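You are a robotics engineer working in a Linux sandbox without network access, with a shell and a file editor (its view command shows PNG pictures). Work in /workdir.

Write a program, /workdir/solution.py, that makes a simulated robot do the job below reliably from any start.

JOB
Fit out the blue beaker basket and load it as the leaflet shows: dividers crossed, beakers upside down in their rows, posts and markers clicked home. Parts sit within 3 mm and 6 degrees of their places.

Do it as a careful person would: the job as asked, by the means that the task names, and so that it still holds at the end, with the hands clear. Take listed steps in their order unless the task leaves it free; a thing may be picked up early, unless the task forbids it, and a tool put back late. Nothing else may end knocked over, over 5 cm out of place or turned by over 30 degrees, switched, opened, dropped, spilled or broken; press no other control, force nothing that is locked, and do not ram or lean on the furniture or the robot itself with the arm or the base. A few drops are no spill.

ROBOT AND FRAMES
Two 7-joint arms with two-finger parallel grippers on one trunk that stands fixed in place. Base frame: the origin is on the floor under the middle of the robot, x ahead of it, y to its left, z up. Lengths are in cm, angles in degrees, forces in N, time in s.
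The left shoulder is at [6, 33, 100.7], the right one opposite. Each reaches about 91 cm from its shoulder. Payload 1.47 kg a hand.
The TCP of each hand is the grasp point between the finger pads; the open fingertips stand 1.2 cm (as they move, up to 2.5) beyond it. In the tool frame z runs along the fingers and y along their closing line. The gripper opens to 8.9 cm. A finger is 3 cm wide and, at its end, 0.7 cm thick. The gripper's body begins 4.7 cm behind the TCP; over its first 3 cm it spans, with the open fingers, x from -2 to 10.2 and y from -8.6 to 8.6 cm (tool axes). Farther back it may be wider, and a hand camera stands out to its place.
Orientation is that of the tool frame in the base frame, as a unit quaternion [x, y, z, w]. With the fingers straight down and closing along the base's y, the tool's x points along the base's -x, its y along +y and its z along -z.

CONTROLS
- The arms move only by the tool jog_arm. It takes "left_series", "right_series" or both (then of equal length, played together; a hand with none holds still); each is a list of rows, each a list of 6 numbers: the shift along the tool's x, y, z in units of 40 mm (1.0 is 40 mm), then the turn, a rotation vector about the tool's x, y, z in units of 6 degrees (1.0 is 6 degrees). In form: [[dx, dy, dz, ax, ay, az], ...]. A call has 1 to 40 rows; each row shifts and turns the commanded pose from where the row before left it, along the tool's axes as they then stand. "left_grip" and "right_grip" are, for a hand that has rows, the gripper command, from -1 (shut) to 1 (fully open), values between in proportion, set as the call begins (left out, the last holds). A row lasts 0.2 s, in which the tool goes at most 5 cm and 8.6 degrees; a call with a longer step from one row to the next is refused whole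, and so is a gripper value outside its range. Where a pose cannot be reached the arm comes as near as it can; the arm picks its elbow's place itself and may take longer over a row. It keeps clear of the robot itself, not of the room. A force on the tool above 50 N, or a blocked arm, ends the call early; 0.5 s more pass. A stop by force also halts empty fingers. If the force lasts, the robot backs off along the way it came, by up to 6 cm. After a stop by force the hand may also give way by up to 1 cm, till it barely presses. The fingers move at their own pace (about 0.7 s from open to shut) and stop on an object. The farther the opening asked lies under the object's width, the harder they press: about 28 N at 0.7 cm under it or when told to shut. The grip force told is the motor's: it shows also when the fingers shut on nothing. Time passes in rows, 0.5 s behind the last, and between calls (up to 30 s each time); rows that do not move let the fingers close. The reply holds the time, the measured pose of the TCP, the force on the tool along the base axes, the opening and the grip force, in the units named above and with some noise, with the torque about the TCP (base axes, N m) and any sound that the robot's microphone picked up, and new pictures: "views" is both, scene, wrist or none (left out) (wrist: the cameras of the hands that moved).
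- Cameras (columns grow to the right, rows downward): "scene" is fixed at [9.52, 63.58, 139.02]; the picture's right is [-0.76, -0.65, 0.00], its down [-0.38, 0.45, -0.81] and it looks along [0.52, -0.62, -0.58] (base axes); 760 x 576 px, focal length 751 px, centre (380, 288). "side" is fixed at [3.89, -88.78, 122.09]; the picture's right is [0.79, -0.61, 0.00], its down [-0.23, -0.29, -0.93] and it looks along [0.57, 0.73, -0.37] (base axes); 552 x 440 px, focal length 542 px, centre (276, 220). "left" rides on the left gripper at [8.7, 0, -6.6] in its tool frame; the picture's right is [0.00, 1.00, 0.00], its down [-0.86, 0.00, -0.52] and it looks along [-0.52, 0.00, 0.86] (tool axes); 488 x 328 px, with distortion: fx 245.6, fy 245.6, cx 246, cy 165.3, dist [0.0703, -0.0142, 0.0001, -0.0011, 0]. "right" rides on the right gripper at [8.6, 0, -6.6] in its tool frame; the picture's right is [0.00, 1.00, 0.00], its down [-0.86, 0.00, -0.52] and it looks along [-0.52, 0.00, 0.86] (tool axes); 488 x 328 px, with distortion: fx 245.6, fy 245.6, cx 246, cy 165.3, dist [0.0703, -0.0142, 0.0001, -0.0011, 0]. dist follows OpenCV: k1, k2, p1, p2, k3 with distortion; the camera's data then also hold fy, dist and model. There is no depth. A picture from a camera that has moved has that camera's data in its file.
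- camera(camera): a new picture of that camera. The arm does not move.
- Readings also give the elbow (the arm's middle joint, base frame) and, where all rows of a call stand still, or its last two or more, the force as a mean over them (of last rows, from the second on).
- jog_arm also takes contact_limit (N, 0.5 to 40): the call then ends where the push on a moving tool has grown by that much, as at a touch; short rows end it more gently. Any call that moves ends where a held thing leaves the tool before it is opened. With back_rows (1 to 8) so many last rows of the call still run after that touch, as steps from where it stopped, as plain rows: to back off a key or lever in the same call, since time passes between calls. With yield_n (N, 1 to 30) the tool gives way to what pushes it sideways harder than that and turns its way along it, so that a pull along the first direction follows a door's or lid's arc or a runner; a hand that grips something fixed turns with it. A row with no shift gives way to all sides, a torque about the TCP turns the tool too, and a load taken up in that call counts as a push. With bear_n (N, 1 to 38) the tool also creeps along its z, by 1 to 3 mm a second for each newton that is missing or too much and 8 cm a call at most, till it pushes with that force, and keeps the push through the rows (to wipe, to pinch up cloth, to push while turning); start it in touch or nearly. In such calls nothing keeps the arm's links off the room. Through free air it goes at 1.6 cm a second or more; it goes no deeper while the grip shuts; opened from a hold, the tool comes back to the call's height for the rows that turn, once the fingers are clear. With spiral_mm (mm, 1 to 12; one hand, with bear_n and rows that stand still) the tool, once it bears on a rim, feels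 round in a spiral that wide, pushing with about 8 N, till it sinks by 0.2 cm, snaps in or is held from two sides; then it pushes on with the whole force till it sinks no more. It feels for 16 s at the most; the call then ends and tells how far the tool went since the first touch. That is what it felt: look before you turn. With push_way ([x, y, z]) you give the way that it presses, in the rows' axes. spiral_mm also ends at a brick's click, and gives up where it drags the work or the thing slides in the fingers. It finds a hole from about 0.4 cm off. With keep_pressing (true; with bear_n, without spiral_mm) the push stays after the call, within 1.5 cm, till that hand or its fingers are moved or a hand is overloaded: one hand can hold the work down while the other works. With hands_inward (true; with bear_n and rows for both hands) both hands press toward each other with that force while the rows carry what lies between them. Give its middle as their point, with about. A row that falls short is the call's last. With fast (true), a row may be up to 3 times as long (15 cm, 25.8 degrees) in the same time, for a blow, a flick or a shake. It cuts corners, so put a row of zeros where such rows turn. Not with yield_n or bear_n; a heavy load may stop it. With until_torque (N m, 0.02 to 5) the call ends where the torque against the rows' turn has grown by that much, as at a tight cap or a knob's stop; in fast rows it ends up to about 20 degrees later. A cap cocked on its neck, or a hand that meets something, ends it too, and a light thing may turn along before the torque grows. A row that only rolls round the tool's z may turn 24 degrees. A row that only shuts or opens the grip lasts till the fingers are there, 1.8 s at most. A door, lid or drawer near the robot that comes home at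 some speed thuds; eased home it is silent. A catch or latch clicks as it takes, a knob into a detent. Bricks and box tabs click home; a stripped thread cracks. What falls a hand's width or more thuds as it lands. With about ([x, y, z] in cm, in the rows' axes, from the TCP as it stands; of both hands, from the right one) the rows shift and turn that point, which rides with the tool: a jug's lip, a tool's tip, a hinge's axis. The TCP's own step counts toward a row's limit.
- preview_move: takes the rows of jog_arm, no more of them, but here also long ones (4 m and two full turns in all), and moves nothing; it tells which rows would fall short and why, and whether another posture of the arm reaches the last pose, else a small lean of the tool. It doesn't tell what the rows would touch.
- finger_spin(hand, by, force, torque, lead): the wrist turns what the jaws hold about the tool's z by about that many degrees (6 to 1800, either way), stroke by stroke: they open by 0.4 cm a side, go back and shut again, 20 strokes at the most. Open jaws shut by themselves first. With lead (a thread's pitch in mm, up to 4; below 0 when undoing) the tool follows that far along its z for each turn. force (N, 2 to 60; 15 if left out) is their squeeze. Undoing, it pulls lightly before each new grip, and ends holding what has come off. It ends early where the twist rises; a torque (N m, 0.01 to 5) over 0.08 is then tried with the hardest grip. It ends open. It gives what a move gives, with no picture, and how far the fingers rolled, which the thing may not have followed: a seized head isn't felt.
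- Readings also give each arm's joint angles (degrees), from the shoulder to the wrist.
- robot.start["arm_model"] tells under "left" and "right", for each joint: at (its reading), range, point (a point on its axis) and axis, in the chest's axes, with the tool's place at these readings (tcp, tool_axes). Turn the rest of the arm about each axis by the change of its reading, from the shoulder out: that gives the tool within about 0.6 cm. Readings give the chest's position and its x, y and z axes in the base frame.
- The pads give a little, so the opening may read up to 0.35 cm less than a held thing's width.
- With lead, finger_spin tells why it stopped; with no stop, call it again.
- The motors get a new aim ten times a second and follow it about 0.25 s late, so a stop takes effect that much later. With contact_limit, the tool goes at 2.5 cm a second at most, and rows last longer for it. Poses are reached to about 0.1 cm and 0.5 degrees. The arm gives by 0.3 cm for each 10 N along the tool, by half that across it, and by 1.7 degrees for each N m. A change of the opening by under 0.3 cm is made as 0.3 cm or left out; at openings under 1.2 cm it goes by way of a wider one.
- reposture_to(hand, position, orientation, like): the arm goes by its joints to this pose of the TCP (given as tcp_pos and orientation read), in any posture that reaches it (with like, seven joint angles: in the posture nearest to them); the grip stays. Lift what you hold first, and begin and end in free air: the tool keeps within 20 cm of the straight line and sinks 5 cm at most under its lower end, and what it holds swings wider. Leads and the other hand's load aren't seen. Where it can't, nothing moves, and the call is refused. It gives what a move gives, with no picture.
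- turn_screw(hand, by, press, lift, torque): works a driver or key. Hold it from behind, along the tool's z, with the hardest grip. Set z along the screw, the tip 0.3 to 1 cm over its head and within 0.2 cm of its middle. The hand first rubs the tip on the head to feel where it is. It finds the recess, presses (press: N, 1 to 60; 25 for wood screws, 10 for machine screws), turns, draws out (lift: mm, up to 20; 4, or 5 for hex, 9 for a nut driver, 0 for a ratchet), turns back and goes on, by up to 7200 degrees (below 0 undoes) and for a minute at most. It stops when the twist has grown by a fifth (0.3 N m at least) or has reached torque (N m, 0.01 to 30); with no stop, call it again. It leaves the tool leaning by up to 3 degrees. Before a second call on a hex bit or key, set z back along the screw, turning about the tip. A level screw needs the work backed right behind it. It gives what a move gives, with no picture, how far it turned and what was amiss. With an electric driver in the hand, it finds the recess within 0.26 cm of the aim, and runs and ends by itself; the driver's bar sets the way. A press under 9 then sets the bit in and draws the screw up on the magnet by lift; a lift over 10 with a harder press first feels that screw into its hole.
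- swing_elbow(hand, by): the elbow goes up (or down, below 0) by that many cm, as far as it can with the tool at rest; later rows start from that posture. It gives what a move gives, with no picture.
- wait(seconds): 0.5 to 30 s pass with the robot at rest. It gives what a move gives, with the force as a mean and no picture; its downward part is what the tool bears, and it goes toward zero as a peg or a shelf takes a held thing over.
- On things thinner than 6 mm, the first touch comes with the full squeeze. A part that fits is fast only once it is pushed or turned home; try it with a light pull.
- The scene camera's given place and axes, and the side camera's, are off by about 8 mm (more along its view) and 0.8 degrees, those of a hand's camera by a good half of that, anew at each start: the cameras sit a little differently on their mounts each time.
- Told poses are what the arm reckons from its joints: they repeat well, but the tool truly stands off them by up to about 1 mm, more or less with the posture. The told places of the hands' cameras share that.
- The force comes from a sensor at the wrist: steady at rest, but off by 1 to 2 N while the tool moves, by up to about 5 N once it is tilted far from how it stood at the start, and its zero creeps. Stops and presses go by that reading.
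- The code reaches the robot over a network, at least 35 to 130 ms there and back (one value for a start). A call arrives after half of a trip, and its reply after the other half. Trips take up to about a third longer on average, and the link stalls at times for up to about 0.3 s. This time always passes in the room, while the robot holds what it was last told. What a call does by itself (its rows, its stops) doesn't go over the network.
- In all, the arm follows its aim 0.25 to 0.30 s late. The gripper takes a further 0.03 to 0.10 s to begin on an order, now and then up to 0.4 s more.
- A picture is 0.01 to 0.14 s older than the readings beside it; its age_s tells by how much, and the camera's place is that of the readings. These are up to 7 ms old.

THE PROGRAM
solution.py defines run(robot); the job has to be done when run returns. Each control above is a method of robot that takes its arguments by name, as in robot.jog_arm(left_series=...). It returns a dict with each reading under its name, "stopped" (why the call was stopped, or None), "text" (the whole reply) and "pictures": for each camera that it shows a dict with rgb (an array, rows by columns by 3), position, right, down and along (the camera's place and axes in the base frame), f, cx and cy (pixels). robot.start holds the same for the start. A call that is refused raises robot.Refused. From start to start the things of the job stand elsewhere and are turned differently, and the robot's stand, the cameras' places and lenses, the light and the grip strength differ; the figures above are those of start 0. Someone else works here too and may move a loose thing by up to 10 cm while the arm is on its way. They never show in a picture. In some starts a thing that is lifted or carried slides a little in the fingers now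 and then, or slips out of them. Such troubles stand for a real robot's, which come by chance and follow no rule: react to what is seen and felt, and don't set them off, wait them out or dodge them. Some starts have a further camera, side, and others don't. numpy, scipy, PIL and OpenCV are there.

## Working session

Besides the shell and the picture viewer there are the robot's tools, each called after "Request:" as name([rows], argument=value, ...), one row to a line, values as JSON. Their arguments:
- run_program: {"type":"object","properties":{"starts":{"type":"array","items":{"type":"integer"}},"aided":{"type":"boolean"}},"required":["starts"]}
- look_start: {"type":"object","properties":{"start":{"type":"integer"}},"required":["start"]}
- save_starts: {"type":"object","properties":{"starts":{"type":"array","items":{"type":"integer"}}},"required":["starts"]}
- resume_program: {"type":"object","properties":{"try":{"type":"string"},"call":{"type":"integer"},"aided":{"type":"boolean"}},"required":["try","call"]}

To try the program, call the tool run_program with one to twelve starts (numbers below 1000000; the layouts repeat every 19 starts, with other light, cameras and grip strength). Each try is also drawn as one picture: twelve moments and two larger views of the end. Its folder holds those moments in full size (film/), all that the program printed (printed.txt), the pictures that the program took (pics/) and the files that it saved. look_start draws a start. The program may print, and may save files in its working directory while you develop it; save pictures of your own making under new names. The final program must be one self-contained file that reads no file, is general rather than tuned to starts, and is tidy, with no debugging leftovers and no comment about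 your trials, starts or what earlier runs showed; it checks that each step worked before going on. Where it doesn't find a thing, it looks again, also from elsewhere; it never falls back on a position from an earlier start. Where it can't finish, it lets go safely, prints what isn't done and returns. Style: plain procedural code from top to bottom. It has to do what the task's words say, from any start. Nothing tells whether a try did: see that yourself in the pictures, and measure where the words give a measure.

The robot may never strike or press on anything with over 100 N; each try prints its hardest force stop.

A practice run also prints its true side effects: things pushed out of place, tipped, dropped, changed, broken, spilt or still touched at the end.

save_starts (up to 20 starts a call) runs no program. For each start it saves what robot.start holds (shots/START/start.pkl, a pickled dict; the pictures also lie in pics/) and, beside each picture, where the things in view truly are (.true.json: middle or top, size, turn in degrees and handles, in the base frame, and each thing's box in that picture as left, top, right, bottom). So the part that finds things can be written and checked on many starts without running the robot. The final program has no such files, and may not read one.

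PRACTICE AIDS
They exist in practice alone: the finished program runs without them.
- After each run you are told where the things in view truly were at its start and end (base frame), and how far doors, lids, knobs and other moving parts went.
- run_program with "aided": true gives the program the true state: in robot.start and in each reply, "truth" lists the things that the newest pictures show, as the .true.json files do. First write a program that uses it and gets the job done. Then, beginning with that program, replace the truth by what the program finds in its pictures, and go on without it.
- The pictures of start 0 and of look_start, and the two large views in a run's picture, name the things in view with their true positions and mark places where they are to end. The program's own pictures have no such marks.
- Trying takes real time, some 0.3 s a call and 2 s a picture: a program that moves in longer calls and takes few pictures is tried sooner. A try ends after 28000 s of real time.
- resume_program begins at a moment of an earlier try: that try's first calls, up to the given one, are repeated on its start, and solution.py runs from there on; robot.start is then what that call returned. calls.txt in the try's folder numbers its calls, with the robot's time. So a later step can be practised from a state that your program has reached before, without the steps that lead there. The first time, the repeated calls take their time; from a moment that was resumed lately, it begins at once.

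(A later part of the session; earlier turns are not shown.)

```bash
cd /workdir; wc -l src/*.py; cat src/a_head.py src/b_move.py
```

```text
  306 src/a_head.py
  219 src/b_move.py
  253 src/c_see.py
  250 src/d_find.py
  260 src/e_plan.py
  216 src/f_look.py
  431 src/g_work.py
 1935 total
"""Fit out the blue beaker basket and load it as its leaflet shows.

Every thing is modelled as a few convex solids. The same solids serve to find a thing (their outline is
fitted to the edges in the hand cameras' pictures) and to keep the hands clear of it. Lengths are in cm,
angles in degrees, and a pose is a 4 x 4 matrix in the robot's base frame.
"""
import functools
import itertools

import cv2
import numpy as np
from scipy.optimize import least_squares
from scipy.spatial import ConvexHull
from scipy.spatial.transform import Rotation

HANDS = ("left", "right")
BEAKERS = ("red beaker", "white beaker", "steel beaker")
DIVIDERS = ("white divider", "yellow divider")
MARKERS = ("orange marker", "green marker")
PARTS = BEAKERS + ("post",) + DIVIDERS[::-1] + MARKERS

# The basket's frame: origin on the table under the middle of the floor grid, studs toward -x.
FLOOR, WALL_TOP, WALL_IN, WALL_OUT = 0.5, 4.52, 12.13, 12.49
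GROOVE, CELL, SOCKET, POST_FOOT = 4.0, 8.05, 13.15, 2.0
STUD_X, STUD_Y, TAB_TOP, STUD_TOP = -13.95, 7.0, 3.0, 4.07

HEIGHT = {"red beaker": 9.5, "white beaker": 8.5, "steel beaker": 7.6, "white divider": 5.4,
          "yellow divider": 5.4, "post": 9.0, "orange marker": 2.35, "green marker": 2.35}
TALLEST = 11.5
GRID_BARS = 24
TABLE_DEPTH, TABLE_LENGTH = 44.0, 102.0

# The arm: from the TCP to the wrist's cross link, that link, and from there to the shoulder when stretched.
HAND_LENGTH, WRIST_LINK, STRETCH = 24.7, 7.6, 64.8
FULL_OPEN = 8.9
MOST_TRIES = 8


# ---------------------------------------------------------------- poses

def shift(x=0.0, y=0.0, z=0.0):
    pose = np.eye(4)
    pose[:3, 3] = x, y, z
    return pose


def turn(axis, degrees):
    pose = np.eye(4)
    pose[:3, :3] = Rotation.from_euler(axis, degrees, degrees=True).as_matrix()
    return pose


def nudge(steps):
    """The pose for a shift and a rotation vector, given as six numbers; or many such poses."""
    steps = np.asarray(steps, float)
    poses = np.tile(np.eye(4), steps.shape[:-1] + (1, 1))
    poses[..., :3, :3] = Rotation.from_rotvec(steps[..., 3:], degrees=True).as_matrix()
    poses[..., :3, 3] = steps[..., :3]
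    return poses


def as_step(pose):
    return np.r_[pose[:3, 3], Rotation.from_matrix(pose[:3, :3]).as_rotvec(degrees=True)]


def inverse(pose):
    return np.linalg.inv(pose)


def apply(pose, points):
    return np.asarray(points) @ pose[:3, :3].T + pose[:3, 3]


def apply_each(poses, points):
    poses = np.asarray(poses)
    return points @ poses[:, :3, :3].transpose(0, 2, 1) + poses[:, None, :3, 3]


def raised(pose, by):
    return shift(z=by) @ pose


def unit(vectors):
    return vectors / (np.linalg.norm(vectors, axis=-1, keepdims=True) + 1e-12)


def heading(pose):
    """The turn of a pose about the vertical, told by its y axis."""
    return np.degrees(np.arctan2(-pose[0, 1], pose[1, 1]))


def lean(pose):
    return np.degrees(np.arccos(np.clip(pose[2, 2], -1, 1)))


def apart(first, second):
    """The angle between some directions and others."""
    return np.degrees(np.arccos(np.clip(np.sum(first * second, -1), -1, 1)))


def pointing(yaw, pitch):
    """Fingers down, closing along y; pitched so that the tips lead and the camera trails; then yawed."""
    return turn("z", yaw) @ turn("y", 180 - pitch)


# ---------------------------------------------------------------- shapes

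def solid(corners, spacing=0.4):
    """A convex solid: its face planes, and samples along its edges with the normals of the two faces."""
    corners = np.asarray(corners, float)
    hull = ConvexHull(corners)
    samples = []
    for face, (triangle, neighbours) in enumerate(zip(hull.simplices, hull.neighbors)):
        for k, other in enumerate(neighbours):
            first, second = hull.equations[face, :3], hull.equations[other, :3]
            if other > face and first @ second < 0.99999:
                a, b = corners[np.delete(triangle, k)]
                length = np.linalg.norm(b - a)
                count = max(1, round(np.linalg.norm((b - a) / spacing)))
                samples += [(a + (i + 0.5) / count * (b - a), (b - a) / length, first, second) for i in range(count)]
    return {"planes": np.unique(hull.equations.round(5), axis=0), "edges": np.array(samples),
            "triangles": corners[hull.simplices], "low": corners.min(0), "high": corners.max(0)}


def box(xs, ys, zs, spacing=0.4):
    return solid(list(itertools.product(xs, ys, zs)), spacing)


def revolved(profile, x=0.0, y=0.0, sides=40, spacing=0.3):
    angles = np.arange(sides) * 2 * np.pi / sides
    return solid([(x + r * np.cos(a), y + r * np.sin(a), z) for r, z in profile for a in angles], spacing)


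def basket_shape():
    parts = []
    for bar in np.arange(-11, 12, 2):
        across, along = (bar - 0.3, bar + 0.3), (-12, 12)
        parts += [box(across, along, (0.08, FLOOR), 2 / 3), box(along, across, (0.08, FLOOR), 2 / 3)]
    for side in (-1, 1):
        across, along = (side * WALL_IN, side * WALL_OUT), (-WALL_OUT, WALL_OUT)
        parts += [box(across, along, (0.1, WALL_TOP)), box(along, across, (0.1, WALL_TOP)),
                  box((-14.97, -WALL_OUT), (side * STUD_Y - 1.1, side * STUD_Y + 1.1), (2.35, TAB_TOP), 0.3),
                  revolved([(0.35, TAB_TOP), (0.35, STUD_TOP)], STUD_X, side * STUD_Y, 8)]
        parts += [revolved([(1.2, 0.1), (1.2, WALL_TOP)], side * SOCKET, y, 24)
                  for y in (-SOCKET, SOCKET)]
    return parts


def divider_shape(slots_up):
    outline = [(12.03, 0), (12.03, 5.0), (11.63, 5.4)]
    return [solid([(side * x, y, z if slots_up else 5.4 - z) for x, z in outline
                   for side in (-1, 1) for y in (-0.15, 0.15)], np.array([0.6, 1.0, 0.15]))]


def prism(section, ys, spacing):
    return solid([(x, y, z) for x, z in section for y in ys], spacing)


# The table's origin is its front left corner, the leaflet's the lower left corner of its page. That of the rack,
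# the tray and the holder lies amid the feet of the parts that wait on them.
LEAFLET_PAGE = [prism(((0, 0), (15.2, 26.2), (15.3, 26.2), (0.1, 0)), (0, -42.4), 1.0)]
SHAPES = {
    "basket": basket_shape(),
    "white divider": divider_shape(True),
    "yellow divider": divider_shape(False),
    "post": [revolved([(0.93, 2.5), (0.93, 8.9), (0.84, 9.0)], sides=24, spacing=0.2),
             revolved([(0.5, 0), (0.67, 0.2), (0.67, 2.5)], sides=24, spacing=0.2)],
    "table": [box((0, TABLE_DEPTH), (-TABLE_LENGTH, 0), (-2.0, 0), 1.5)],
    "wall": [box((TABLE_DEPTH, 99), (-200, 100), (-99, 36), 99), box((TABLE_DEPTH - 2, 99), (-200, 100), (36, 99), 99)],
    "leaflet": [prism(((0, 0), (15.2, 26.2), (16.0, 26.2), (0.8, 0)), (0, -42.4), 1.0),
                prism(((16.5, 0), (15.2, 26.2), (18.5, 26.2), (18.5, 0)), (0, -42.4), 1.0)],
    "rack": [box((-7.5, 7.5), (-10, 10), (-0.6, -0.1))]
    + [box((x - 0.55, x + 0.55), (y - 0.6, y + 0.6), (0, 2.0)) for x in (-6, -2, 2, 6) for y in (-8.5, 8.5)],
    "tray": [box((-13.3, 13.3), (-12.3, 12.3), (-0.4, -0.1))]
    + [box((12.9 * side, 13.4 * side), (-12.3, 12.3), (-0.4, 0.8)) for side in (-1, 1)]
    + [box((-13.3, 13.3), (11.9 * side, 12.4 * side), (-0.4, 0.8)) for side in (-1, 1)],
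    "holder": [box((-3, 3), (-15.3, 8.7), (-0.6, -0.1))]
    + [revolved([(1.1, 0), (1.1, 1.8)], 0, y, 12) for y in (-6.3, -2.1, 2.1, 6.3)],
}
for name in BEAKERS:
    SHAPES[name] = [revolved([(3.12, 0), (2.305, HEIGHT[name] - 0.15), (2.18, HEIGHT[name])])]
for name in MARKERS:
    SHAPES[name] = [revolved([(0.88, 0), (0.97, 0.12), (0.98, 2.15), (0.8, 2.35)], sides=24, spacing=0.15)]


def new_thing(kind, pose, shape=None):
    return {"kind": kind, "pose": pose, "shape": shape or SHAPES[kind]}


def without(things, *skip):
    return [thing for thing in things if not any(thing is skipped for skipped in skip)]


def family(kind):
    return kind.split()[-1]


def middle(thing):
    """The middle of a thing, in its own frame."""
    return (np.min([part["low"] for part in thing["shape"]], 0) + np.max([part["high"] for part in thing["shape"]], 0)) / 2


def position(thing):
    return apply(thing["pose"], middle(thing))


def upside_down(kind):
    return shift(z=HEIGHT[kind]) @ turn("x", 180)


def fingertips(width):
    """How far the fingertips stand beyond the TCP: the fingers swing forward as they close."""
    return 1.2 + np.sqrt(5.5 ** 2 - (width / 2 - 0.9) ** 2) - 4.2


@functools.cache
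def finger_shape(width):
    tip, pad = fingertips(width), width / 2
    parts = []
    for side in (-1, 1):
        blade = [(1.25, 0, 0), (1.25, 0.7, 0), (1.5, 0, 0.3), (1.5, 0.7, 0.3), (1.5, 0, 4.0), (1.5, 1.1, 4.0)]
        knuckle = [(1.5, 0.2, 4.0), (1.5, 1.6, 3.9), (1.2, 3.1, 5.5), (1.2, 3.2, 6.7), (1.5, 0.5, 5.5)]
        link = [(0.8, 3.2, 5.6), (0.8, 4.15, 7.6), (0.8, 4.0, 9.5), (0.8, 0.8, 7.0)]
        parts += [solid([(k * x, side * (pad + y), tip - z) for x, y, z in corners for k in (-1, 1)])
                  for corners in (blade, knuckle, link)]
    return parts


def palm_shape():
    """The gripper's body, the box on its back, the camera with its bracket, and the wrist."""
    body = [(k * x, side * y, z) for x, y, z in ((2.0, 3.5, -4.7), (3.4, 5.3, -9.0), (3.8, 4.2, -15.0))
            for k in (-1, 1) for side in (-1, 1)]
    mount = shift(8.7, 0, -6.6) @ turn("y", -31)
    camera = apply(mount, list(itertools.product((-1.5, 1.5), (-1.6, 1.6), (-2.2, 0.9))))
    bracket = [(x, y, z + k) for x, z in ((3.0, -11.5), (9.0, -7.8)) for y in (-0.6, 0.6) for k in (-0.6, 0.6)]
    return [solid(body), box((-6.3, -3.0), (-2.2, 2.2), (-12.5, -7.0)), solid(camera), solid(bracket),
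            revolved([(4.6, -15.0), (4.6, -30.0)], sides=12)]


def body_points(thing, count):
    """Some points just under a thing's surface, in its own frame."""
    triangles = np.concatenate([part["triangles"] for part in thing["shape"]])
    chance = np.random.default_rng(0)
    area = np.linalg.norm(np.cross(triangles[:, 1] - triangles[:, 0], triangles[:, 2] - triangles[:, 0]), axis=1)
    chosen = triangles[chance.choice(len(area), count, p=area / area.sum())]
    points = np.einsum("nk,nkj->nj", chance.dirichlet((1, 1, 1), count), chosen)
    return middle(thing) + 0.85 * (points - middle(thing))


def skin(parts, spacing=0.9):
    """Points spread over the surface of some solids, their corners and edges included."""
    points = []
    for a, b, c in np.concatenate([part["triangles"] for part in parts]):
        n = int(np.ceil(max(np.linalg.norm(a - b), np.linalg.norm(b - c), np.linalg.norm(c - a)) / spacing))
        points += [(i * a + j * b + (n - i - j) * c) / n for i in range(n + 1) for j in range(n + 1 - i)]
    points = np.r_[np.concatenate([part["triangles"].reshape(-1, 3) for part in parts]), points]
    return points[np.unique(np.round(points / (0.7 * spacing)), axis=0, return_index=True)[1]]


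PALM = palm_shape()
PALM_SKIN = np.r_[skin(PALM[:4], 1.1), skin(PALM[4:], 2.0)]


@functools.cache
def hand_skin(width):
    return np.r_[skin(finger_shape(width), 0.7), PALM_SKIN]


@functools.cache
def part_skin(kind):
    return skin(SHAPES[kind], 0.6)


def hand_at(pose, width):
    return new_thing("hand", pose, finger_shape(round(width, 1)) + PALM)


def gaps(points, things, far=2.5):
    """For each point, how far it is from the nearest of the things (at most `far`; below 0 inside one)."""
    flat = points.reshape(-1, 3)
    gap = np.full(len(flat), far)
    bounds = flat.min(0, initial=np.inf) - far, flat.max(0, initial=-np.inf) + far
    for thing in things:
        lows, highs = (np.array([part[end] for part in thing["shape"]]) for end in ("low", "high"))
        centre = apply(thing["pose"], (lows.min(0) + highs.max(0)) / 2)
        half = np.abs(thing["pose"][:3, :3]) @ (highs.max(0) - lows.min(0)) / 2
        if (centre + half < bounds[0]).any() or (centre - half > bounds[1]).any():
            continue
        near = np.flatnonzero(flat[:, 2] < centre[2] + half[2] + far)
        for axis in (0, 1):
            near = near[np.abs(flat[near, axis] - centre[axis]) < half[axis] + far]
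        local = (flat[near] - thing["pose"][:3, 3]) @ thing["pose"][:3, :3]
        reached = (lows - far < local.max(0, initial=-np.inf)).all(1) & (highs + far > local.min(0, initial=np.inf)).all(1)
        for part in itertools.compress(thing["shape"], reached):
            close = np.flatnonzero(local[:, 2] < part["high"][2] + far)
            close = close[((local[close] > part["low"] - far) & (local[close] < part["high"] + far)).all(1)]
            if len(close):
                distance = (local[close] @ part["planes"][:, :3].T + part["planes"][:, 3]).max(1)
                gap[near[close]] = np.minimum(gap[near[close]], distance)
    return gap.reshape(points.shape[:-1])


def clearances(poses, points, things, far=2.5):
    """For each pose of a body given by its points, its gap to the things."""
    return gaps(apply_each(poses, points), things, far).min(1)


# ---------------------------------------------------------------- moving the arms

def note(job, reply):
    """Keep a reply's readings and whatever was heard, and let held things follow the hands."""
    job["readings"].update(reply)
    job["heard"] += " " + str(reply.get("heard", ""))
    for hand, thing in job["held"].items():
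        if thing is not None:
            thing["pose"] = tool(job, hand) @ thing["in hand"]
    return reply


def tool(job, hand):
    pose = shift(*job["readings"][hand + "_tcp_pos"])
    pose[:3, :3] = Rotation.from_quat(job["readings"][hand + "_orientation"]).as_matrix()
    return pose


def opening(job, hand):
    return job["readings"][hand + "_width"]


def force(job, hand):
    return np.array(job["readings"][hand + "_ft_force"])


def rows_through(start, poses, step, angle):
    """Rows for jog_arm that lead straight from pose to pose."""
    rows = []
    for goal in poses:
        way = as_step(inverse(start) @ goal)
        count = max(1, int(np.ceil(max(np.linalg.norm(way[:3]) / step, np.linalg.norm(way[3:]) / angle))))
        for k in range(count):
            along = Rotation.from_rotvec(-way[3:] * k / count, degrees=True).apply(way[:3] / count)
            rows.append(np.r_[along / 4, way[3:] / count / 6].tolist())
        start = goal
    return rows


def jog(job, hand, rows, **options):
    return note(job, job["robot"].jog_arm(**{hand + "_series": rows}, **options))


def glide(job, hand, poses, step=3.0, **options):
    """Lead the tool through some poses. Tells why it stopped short, or None."""
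    rows = rows_through(job["aim"][hand], poses, step, 7.0)
    stopped = None
    while rows and not stopped:
        reply = jog(job, hand, rows[:40], **options)
        stopped = reply["stopped"] or ("fell short" if "short" in reply["text"] else None)
        rows = rows[40:]
    job["aim"][hand] = poses[-1]
    miss = as_step(inverse(poses[-1]) @ tool(job, hand))
    off_aim = np.linalg.norm(miss[:3]) > 0.3 or np.linalg.norm(miss[3:]) > 1.2
    if stopped or (off_aim and np.linalg.norm(force(job, hand)) < 4):
        job["aim"][hand] = tool(job, hand)
    return stopped


def set_fingers(job, hand, width):
    jog(job, hand, [[0.0] * 6], **{hand + "_grip": float(np.clip(2 * width / FULL_OPEN - 1, -1, 1))})
    return opening(job, hand)


def in_reach(job, hand, poses):
    """Whether the arm, from its present posture, can follow a path."""
    rows = rows_through(job["aim"][hand], poses, 60.0, 60.0)
    try:
        return "fall short" not in job["robot"].preview_move(**{hand + "_series": rows})["text"]
    except job["robot"].Refused:
        return False


def arm_strain(job, hand, poses):
    """For each pose: how much the arm could still stretch, how far it is from being folded up, the wrist's
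    bearing from the shoulder, and the hand's roll from the stop where its camera faces the shoulder."""
    poses = np.asarray(poses)
    axis = poses[:, :3, 2]
    arm = poses[:, :3, 3] - HAND_LENGTH * axis - job["shoulder"][hand]
    along = (arm * axis).sum(1)
    across = np.linalg.norm(arm - along[:, None] * axis, axis=1)
    span = np.hypot(across - WRIST_LINK, along)
    bearing = np.degrees(np.arctan2(arm[:, 1], arm[:, 0]))
    roll = (np.degrees(np.arctan2(-poses[:, 0, 1], poses[:, 1, 1])) - bearing) % 360
    return STRETCH - span, np.minimum(span - 15, np.hypot(arm[:, 0], arm[:, 1]) - 14), bearing, roll


def arm_cost(job, hand, poses):
    """A penalty for poses near the limits of the arm; infinite beyond them."""
    stretch, fold, _, roll = arm_strain(job, hand, poses)
    to_stop = np.minimum(roll, 360 - roll)
    cost = (0.15 * np.maximum(3 - stretch, 0) ** 2 + 0.02 * np.maximum(8 - fold, 0) ** 2
            + 0.004 * np.maximum(25 - to_stop, 0) ** 2)
    return np.where((stretch < 0.3) | (fold < 0) | (to_stop < 7), np.inf, cost)


def present_roll(job, hand):
    wrist = job["readings"][hand + "_joint angles"][6]
    guess = 180 + wrist if hand == "left" else 180 - wrist
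    roll = arm_strain(job, hand, [job["aim"][hand]])[3][0]
    return roll + 360 * round((guess - roll) / 360)


def keep_over_table(job, hand, path):
    """Draw a path in from the table's front edge, so that what the hand carries would stay on it if it fell."""
    thing, inward = job["held"][hand], job["table"]["pose"][:3, 0]
    insets = (apply_each(path @ thing["in hand"], middle(thing)[None])[:, 0] - job["table"]["pose"][:3, 3]) @ inward
    path[1:-1, :3, 3] += np.outer(np.maximum(min(3.6 + HEIGHT[thing["kind"]] / 2, insets[[0, -1]].max() + 3) - insets, 0), inward)[1:-1]


def routes(job, hand, start, goal, points, things, floor):
    """Ways up, across and down that keep the hand's points clear of the things, the lowest above `floor` and the
    straightest first. The hand rolls the way round that its wrist allows. Each is told by its poses across."""
    _, _, bearing, roll = arm_strain(job, hand, [start, goal])
    spin = roll[1] - present_roll(job, hand) + bearing[1] - bearing[0]
    tilts = [turn("z", -heading(pose)) @ shift(*-pose[:3, 3]) @ pose for pose in (start, goal)]
    tilt = as_step(inverse(tilts[0]) @ tilts[1])
    distance = np.linalg.norm(goal[:2, 3] - start[:2, 3])
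    count = int(max(distance / 16, abs(spin) / 50, np.linalg.norm(tilt) / 50)) + 1
    shares = np.linspace(0, 1, 9)
    timings = {0: shares, 2: 1 - (1 - shares) ** 2, 2.1: shares ** 2}
    bow = np.minimum(1, 4 * np.minimum(shares, 1 - shares))
    carrying = job["held"][hand] is not None
    choices = itertools.product(np.arange(0, 24, 1.0), (0, 5, -5, 10, 18), timings)
    for rise, back, timing in sorted(choices, key=lambda o: o[0] + (1.0 if carrying else 0.5) * abs(o[1]) + o[2]):
        ends = np.array([start[:3, 3], goal[:3, 3]])
        ends[:, 2] = np.maximum(ends[:, 2], floor + rise)
        across = nudge(np.outer(timings[timing], (0, 0, 0, 0, 0, spin))) @ turn("z", heading(start)) @ tilts[0]
        across = across @ nudge(np.outer(timings[timing], tilt))
        across[:, :3, 3] = ends[0] + shares[:, None] * (ends[1] - ends[0]) - np.outer(bow, (back, 0, 0))
        if carrying and distance > 5:
            keep_over_table(job, hand, across)
        legs = np.array([as_step(step) for step in inverse(across[:-1]) @ across[1:]])
        path = np.r_[(across[:-1, None] @ nudge(legs[:, None] * np.arange(count)[:, None] / count)).reshape(-1, 4, 4), across[-1:]]
        stretch, fold = arm_strain(job, hand, path)[:2]
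        if min(stretch.min(), fold.min()) < min(0, stretch[0], fold[0]) or clearances(path, points[::12], things).min() < 0.2:
            continue
        room, along = clearances(path, points, things), np.linspace(0, 4, len(path))
        wanted = np.minimum(1.3, np.minimum(room[0] + along, room[-1] + along[::-1]) - 0.05)
        higher = clearances(raised(path[[0, -1]], 1.5), points, things)
        if (room >= wanted).all() and (room[[0, -1]] > np.clip(higher - 0.6, 0.2, 1.2)).all():
            plain = not back and not timing and distance < 5 and abs(spin) < 25 and np.linalg.norm(tilt) < 25
            yield list(across[::8 if plain else 1])


def load_points(job, hand):
    """The hand's points, with those of what it holds."""
    points = hand_skin(round(opening(job, hand), 1))
    thing = job["held"][hand]
    if thing is not None:
        points = np.r_[points, apply(thing["in hand"], part_skin(thing["kind"]))]
    return points


def obstacles(job, hand):
    """What a hand has to keep clear of."""
    return without(job["things"], job["held"][hand]) + [hand_at(tool(job, other(hand)), opening(job, other(hand)))]


def travel(job, hand, goal):
    """Take the hand to a pose by a clear way: above everything if it is empty, and low if it carries something.
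    Tells what went wrong, or None."""
    start, points = job["aim"][hand], load_points(job, hand)
    floors = [min(start[2, 3], goal[2, 3])]
    if job["held"][hand] is None:
        hanging = max(pose[2, 3] - apply(pose, points)[:, 2].min() for pose in (start, goal))
        floors.insert(0, max(floors[0], job["level"] + TALLEST + hanging))
    for floor in floors:
        for across in itertools.islice(routes(job, hand, start, goal, points, obstacles(job, hand), floor), 0, 9, 3):
            if in_reach(job, hand, across + [goal]):
                legs = [leg for leg, before in zip((across[:1], across[1:], [goal]), (start, across[0], across[-1]))
                        if not np.allclose(leg[-1], before, atol=0.01)]
                return next(filter(None, (glide(job, hand, leg) for leg in legs)), None)
    return "no clear way within reach"


def park_pose(job, hand, roll):
    side = 1 if hand == "left" else -1
    place = job["shoulder"][hand] + (27, 14 * side, 4)
    return shift(*place) @ pointing(np.degrees(np.arctan2(14 * side, 27)) + roll, 0)


def park(job, hand, roll=None):
    """Draw an empty hand back to its own side. If its arm has strayed from its plain posture, elbow up,
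    or is to have another roll, put that right."""
    present = float(np.clip(present_roll(job, hand), 35, 325))
    goal = park_pose(job, hand, present)
    stuck = np.linalg.norm(goal[:3, 3] - tool(job, hand)[:3, 3]) > 3 and travel(job, hand, goal)
    if not stuck and (roll or abs(job["readings"][hand + "_joint angles"][2]) > 40):
        roll = roll or present
        goal = park_pose(job, hand, roll)
        like = [-27 if hand == "left" else 27, -35, 0, 135, 0, 80, roll - 180 if hand == "left" else 180 - roll]
        try:
            note(job, job["robot"].reposture_to(hand=hand, position=goal[:3, 3].tolist(), like=like,
                                                orientation=Rotation.from_matrix(goal[:3, :3]).as_quat().tolist()))
            job["aim"][hand] = tool(job, hand)
        except job["robot"].Refused:
            pass


def other(hand):
    return HANDS[1 - HANDS.index(hand)]


def go_and_face(job, hand, point, distance, yaw, pitch=0.0):
    """Aim the hand's camera at a point from about that direction. Tells whether it got there."""
    poses, costs = [], []
    for d_yaw, d_pitch, scale in itertools.product(range(-60, 61, 15), range(-20, 31, 10), (1.0, 0.85, 1.2)):
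        pose = pointing(yaw + d_yaw, pitch + d_pitch)
        camera = pose @ job["mount"][hand]
        sight = camera[:3, 2] - 0.08 * camera[:3, 1]
        poses.append(shift(*(np.asarray(point) - scale * distance * sight - camera[:3, 3])) @ pose)
        costs.append((d_yaw / 30) ** 2 + (d_pitch / 15) ** 2 + 4 * abs(scale - 1))
    costs = costs + arm_cost(job, hand, poses)
    order = [k for k in np.argsort(costs) if np.isfinite(costs[k])]
    points = load_points(job, hand)
    clear = (k for k in order if clearances([poses[k]], points, obstacles(job, hand))[0] > 2.0)
    return any(travel(job, hand, poses[k]) is None for k in itertools.islice(clear, 6))
```

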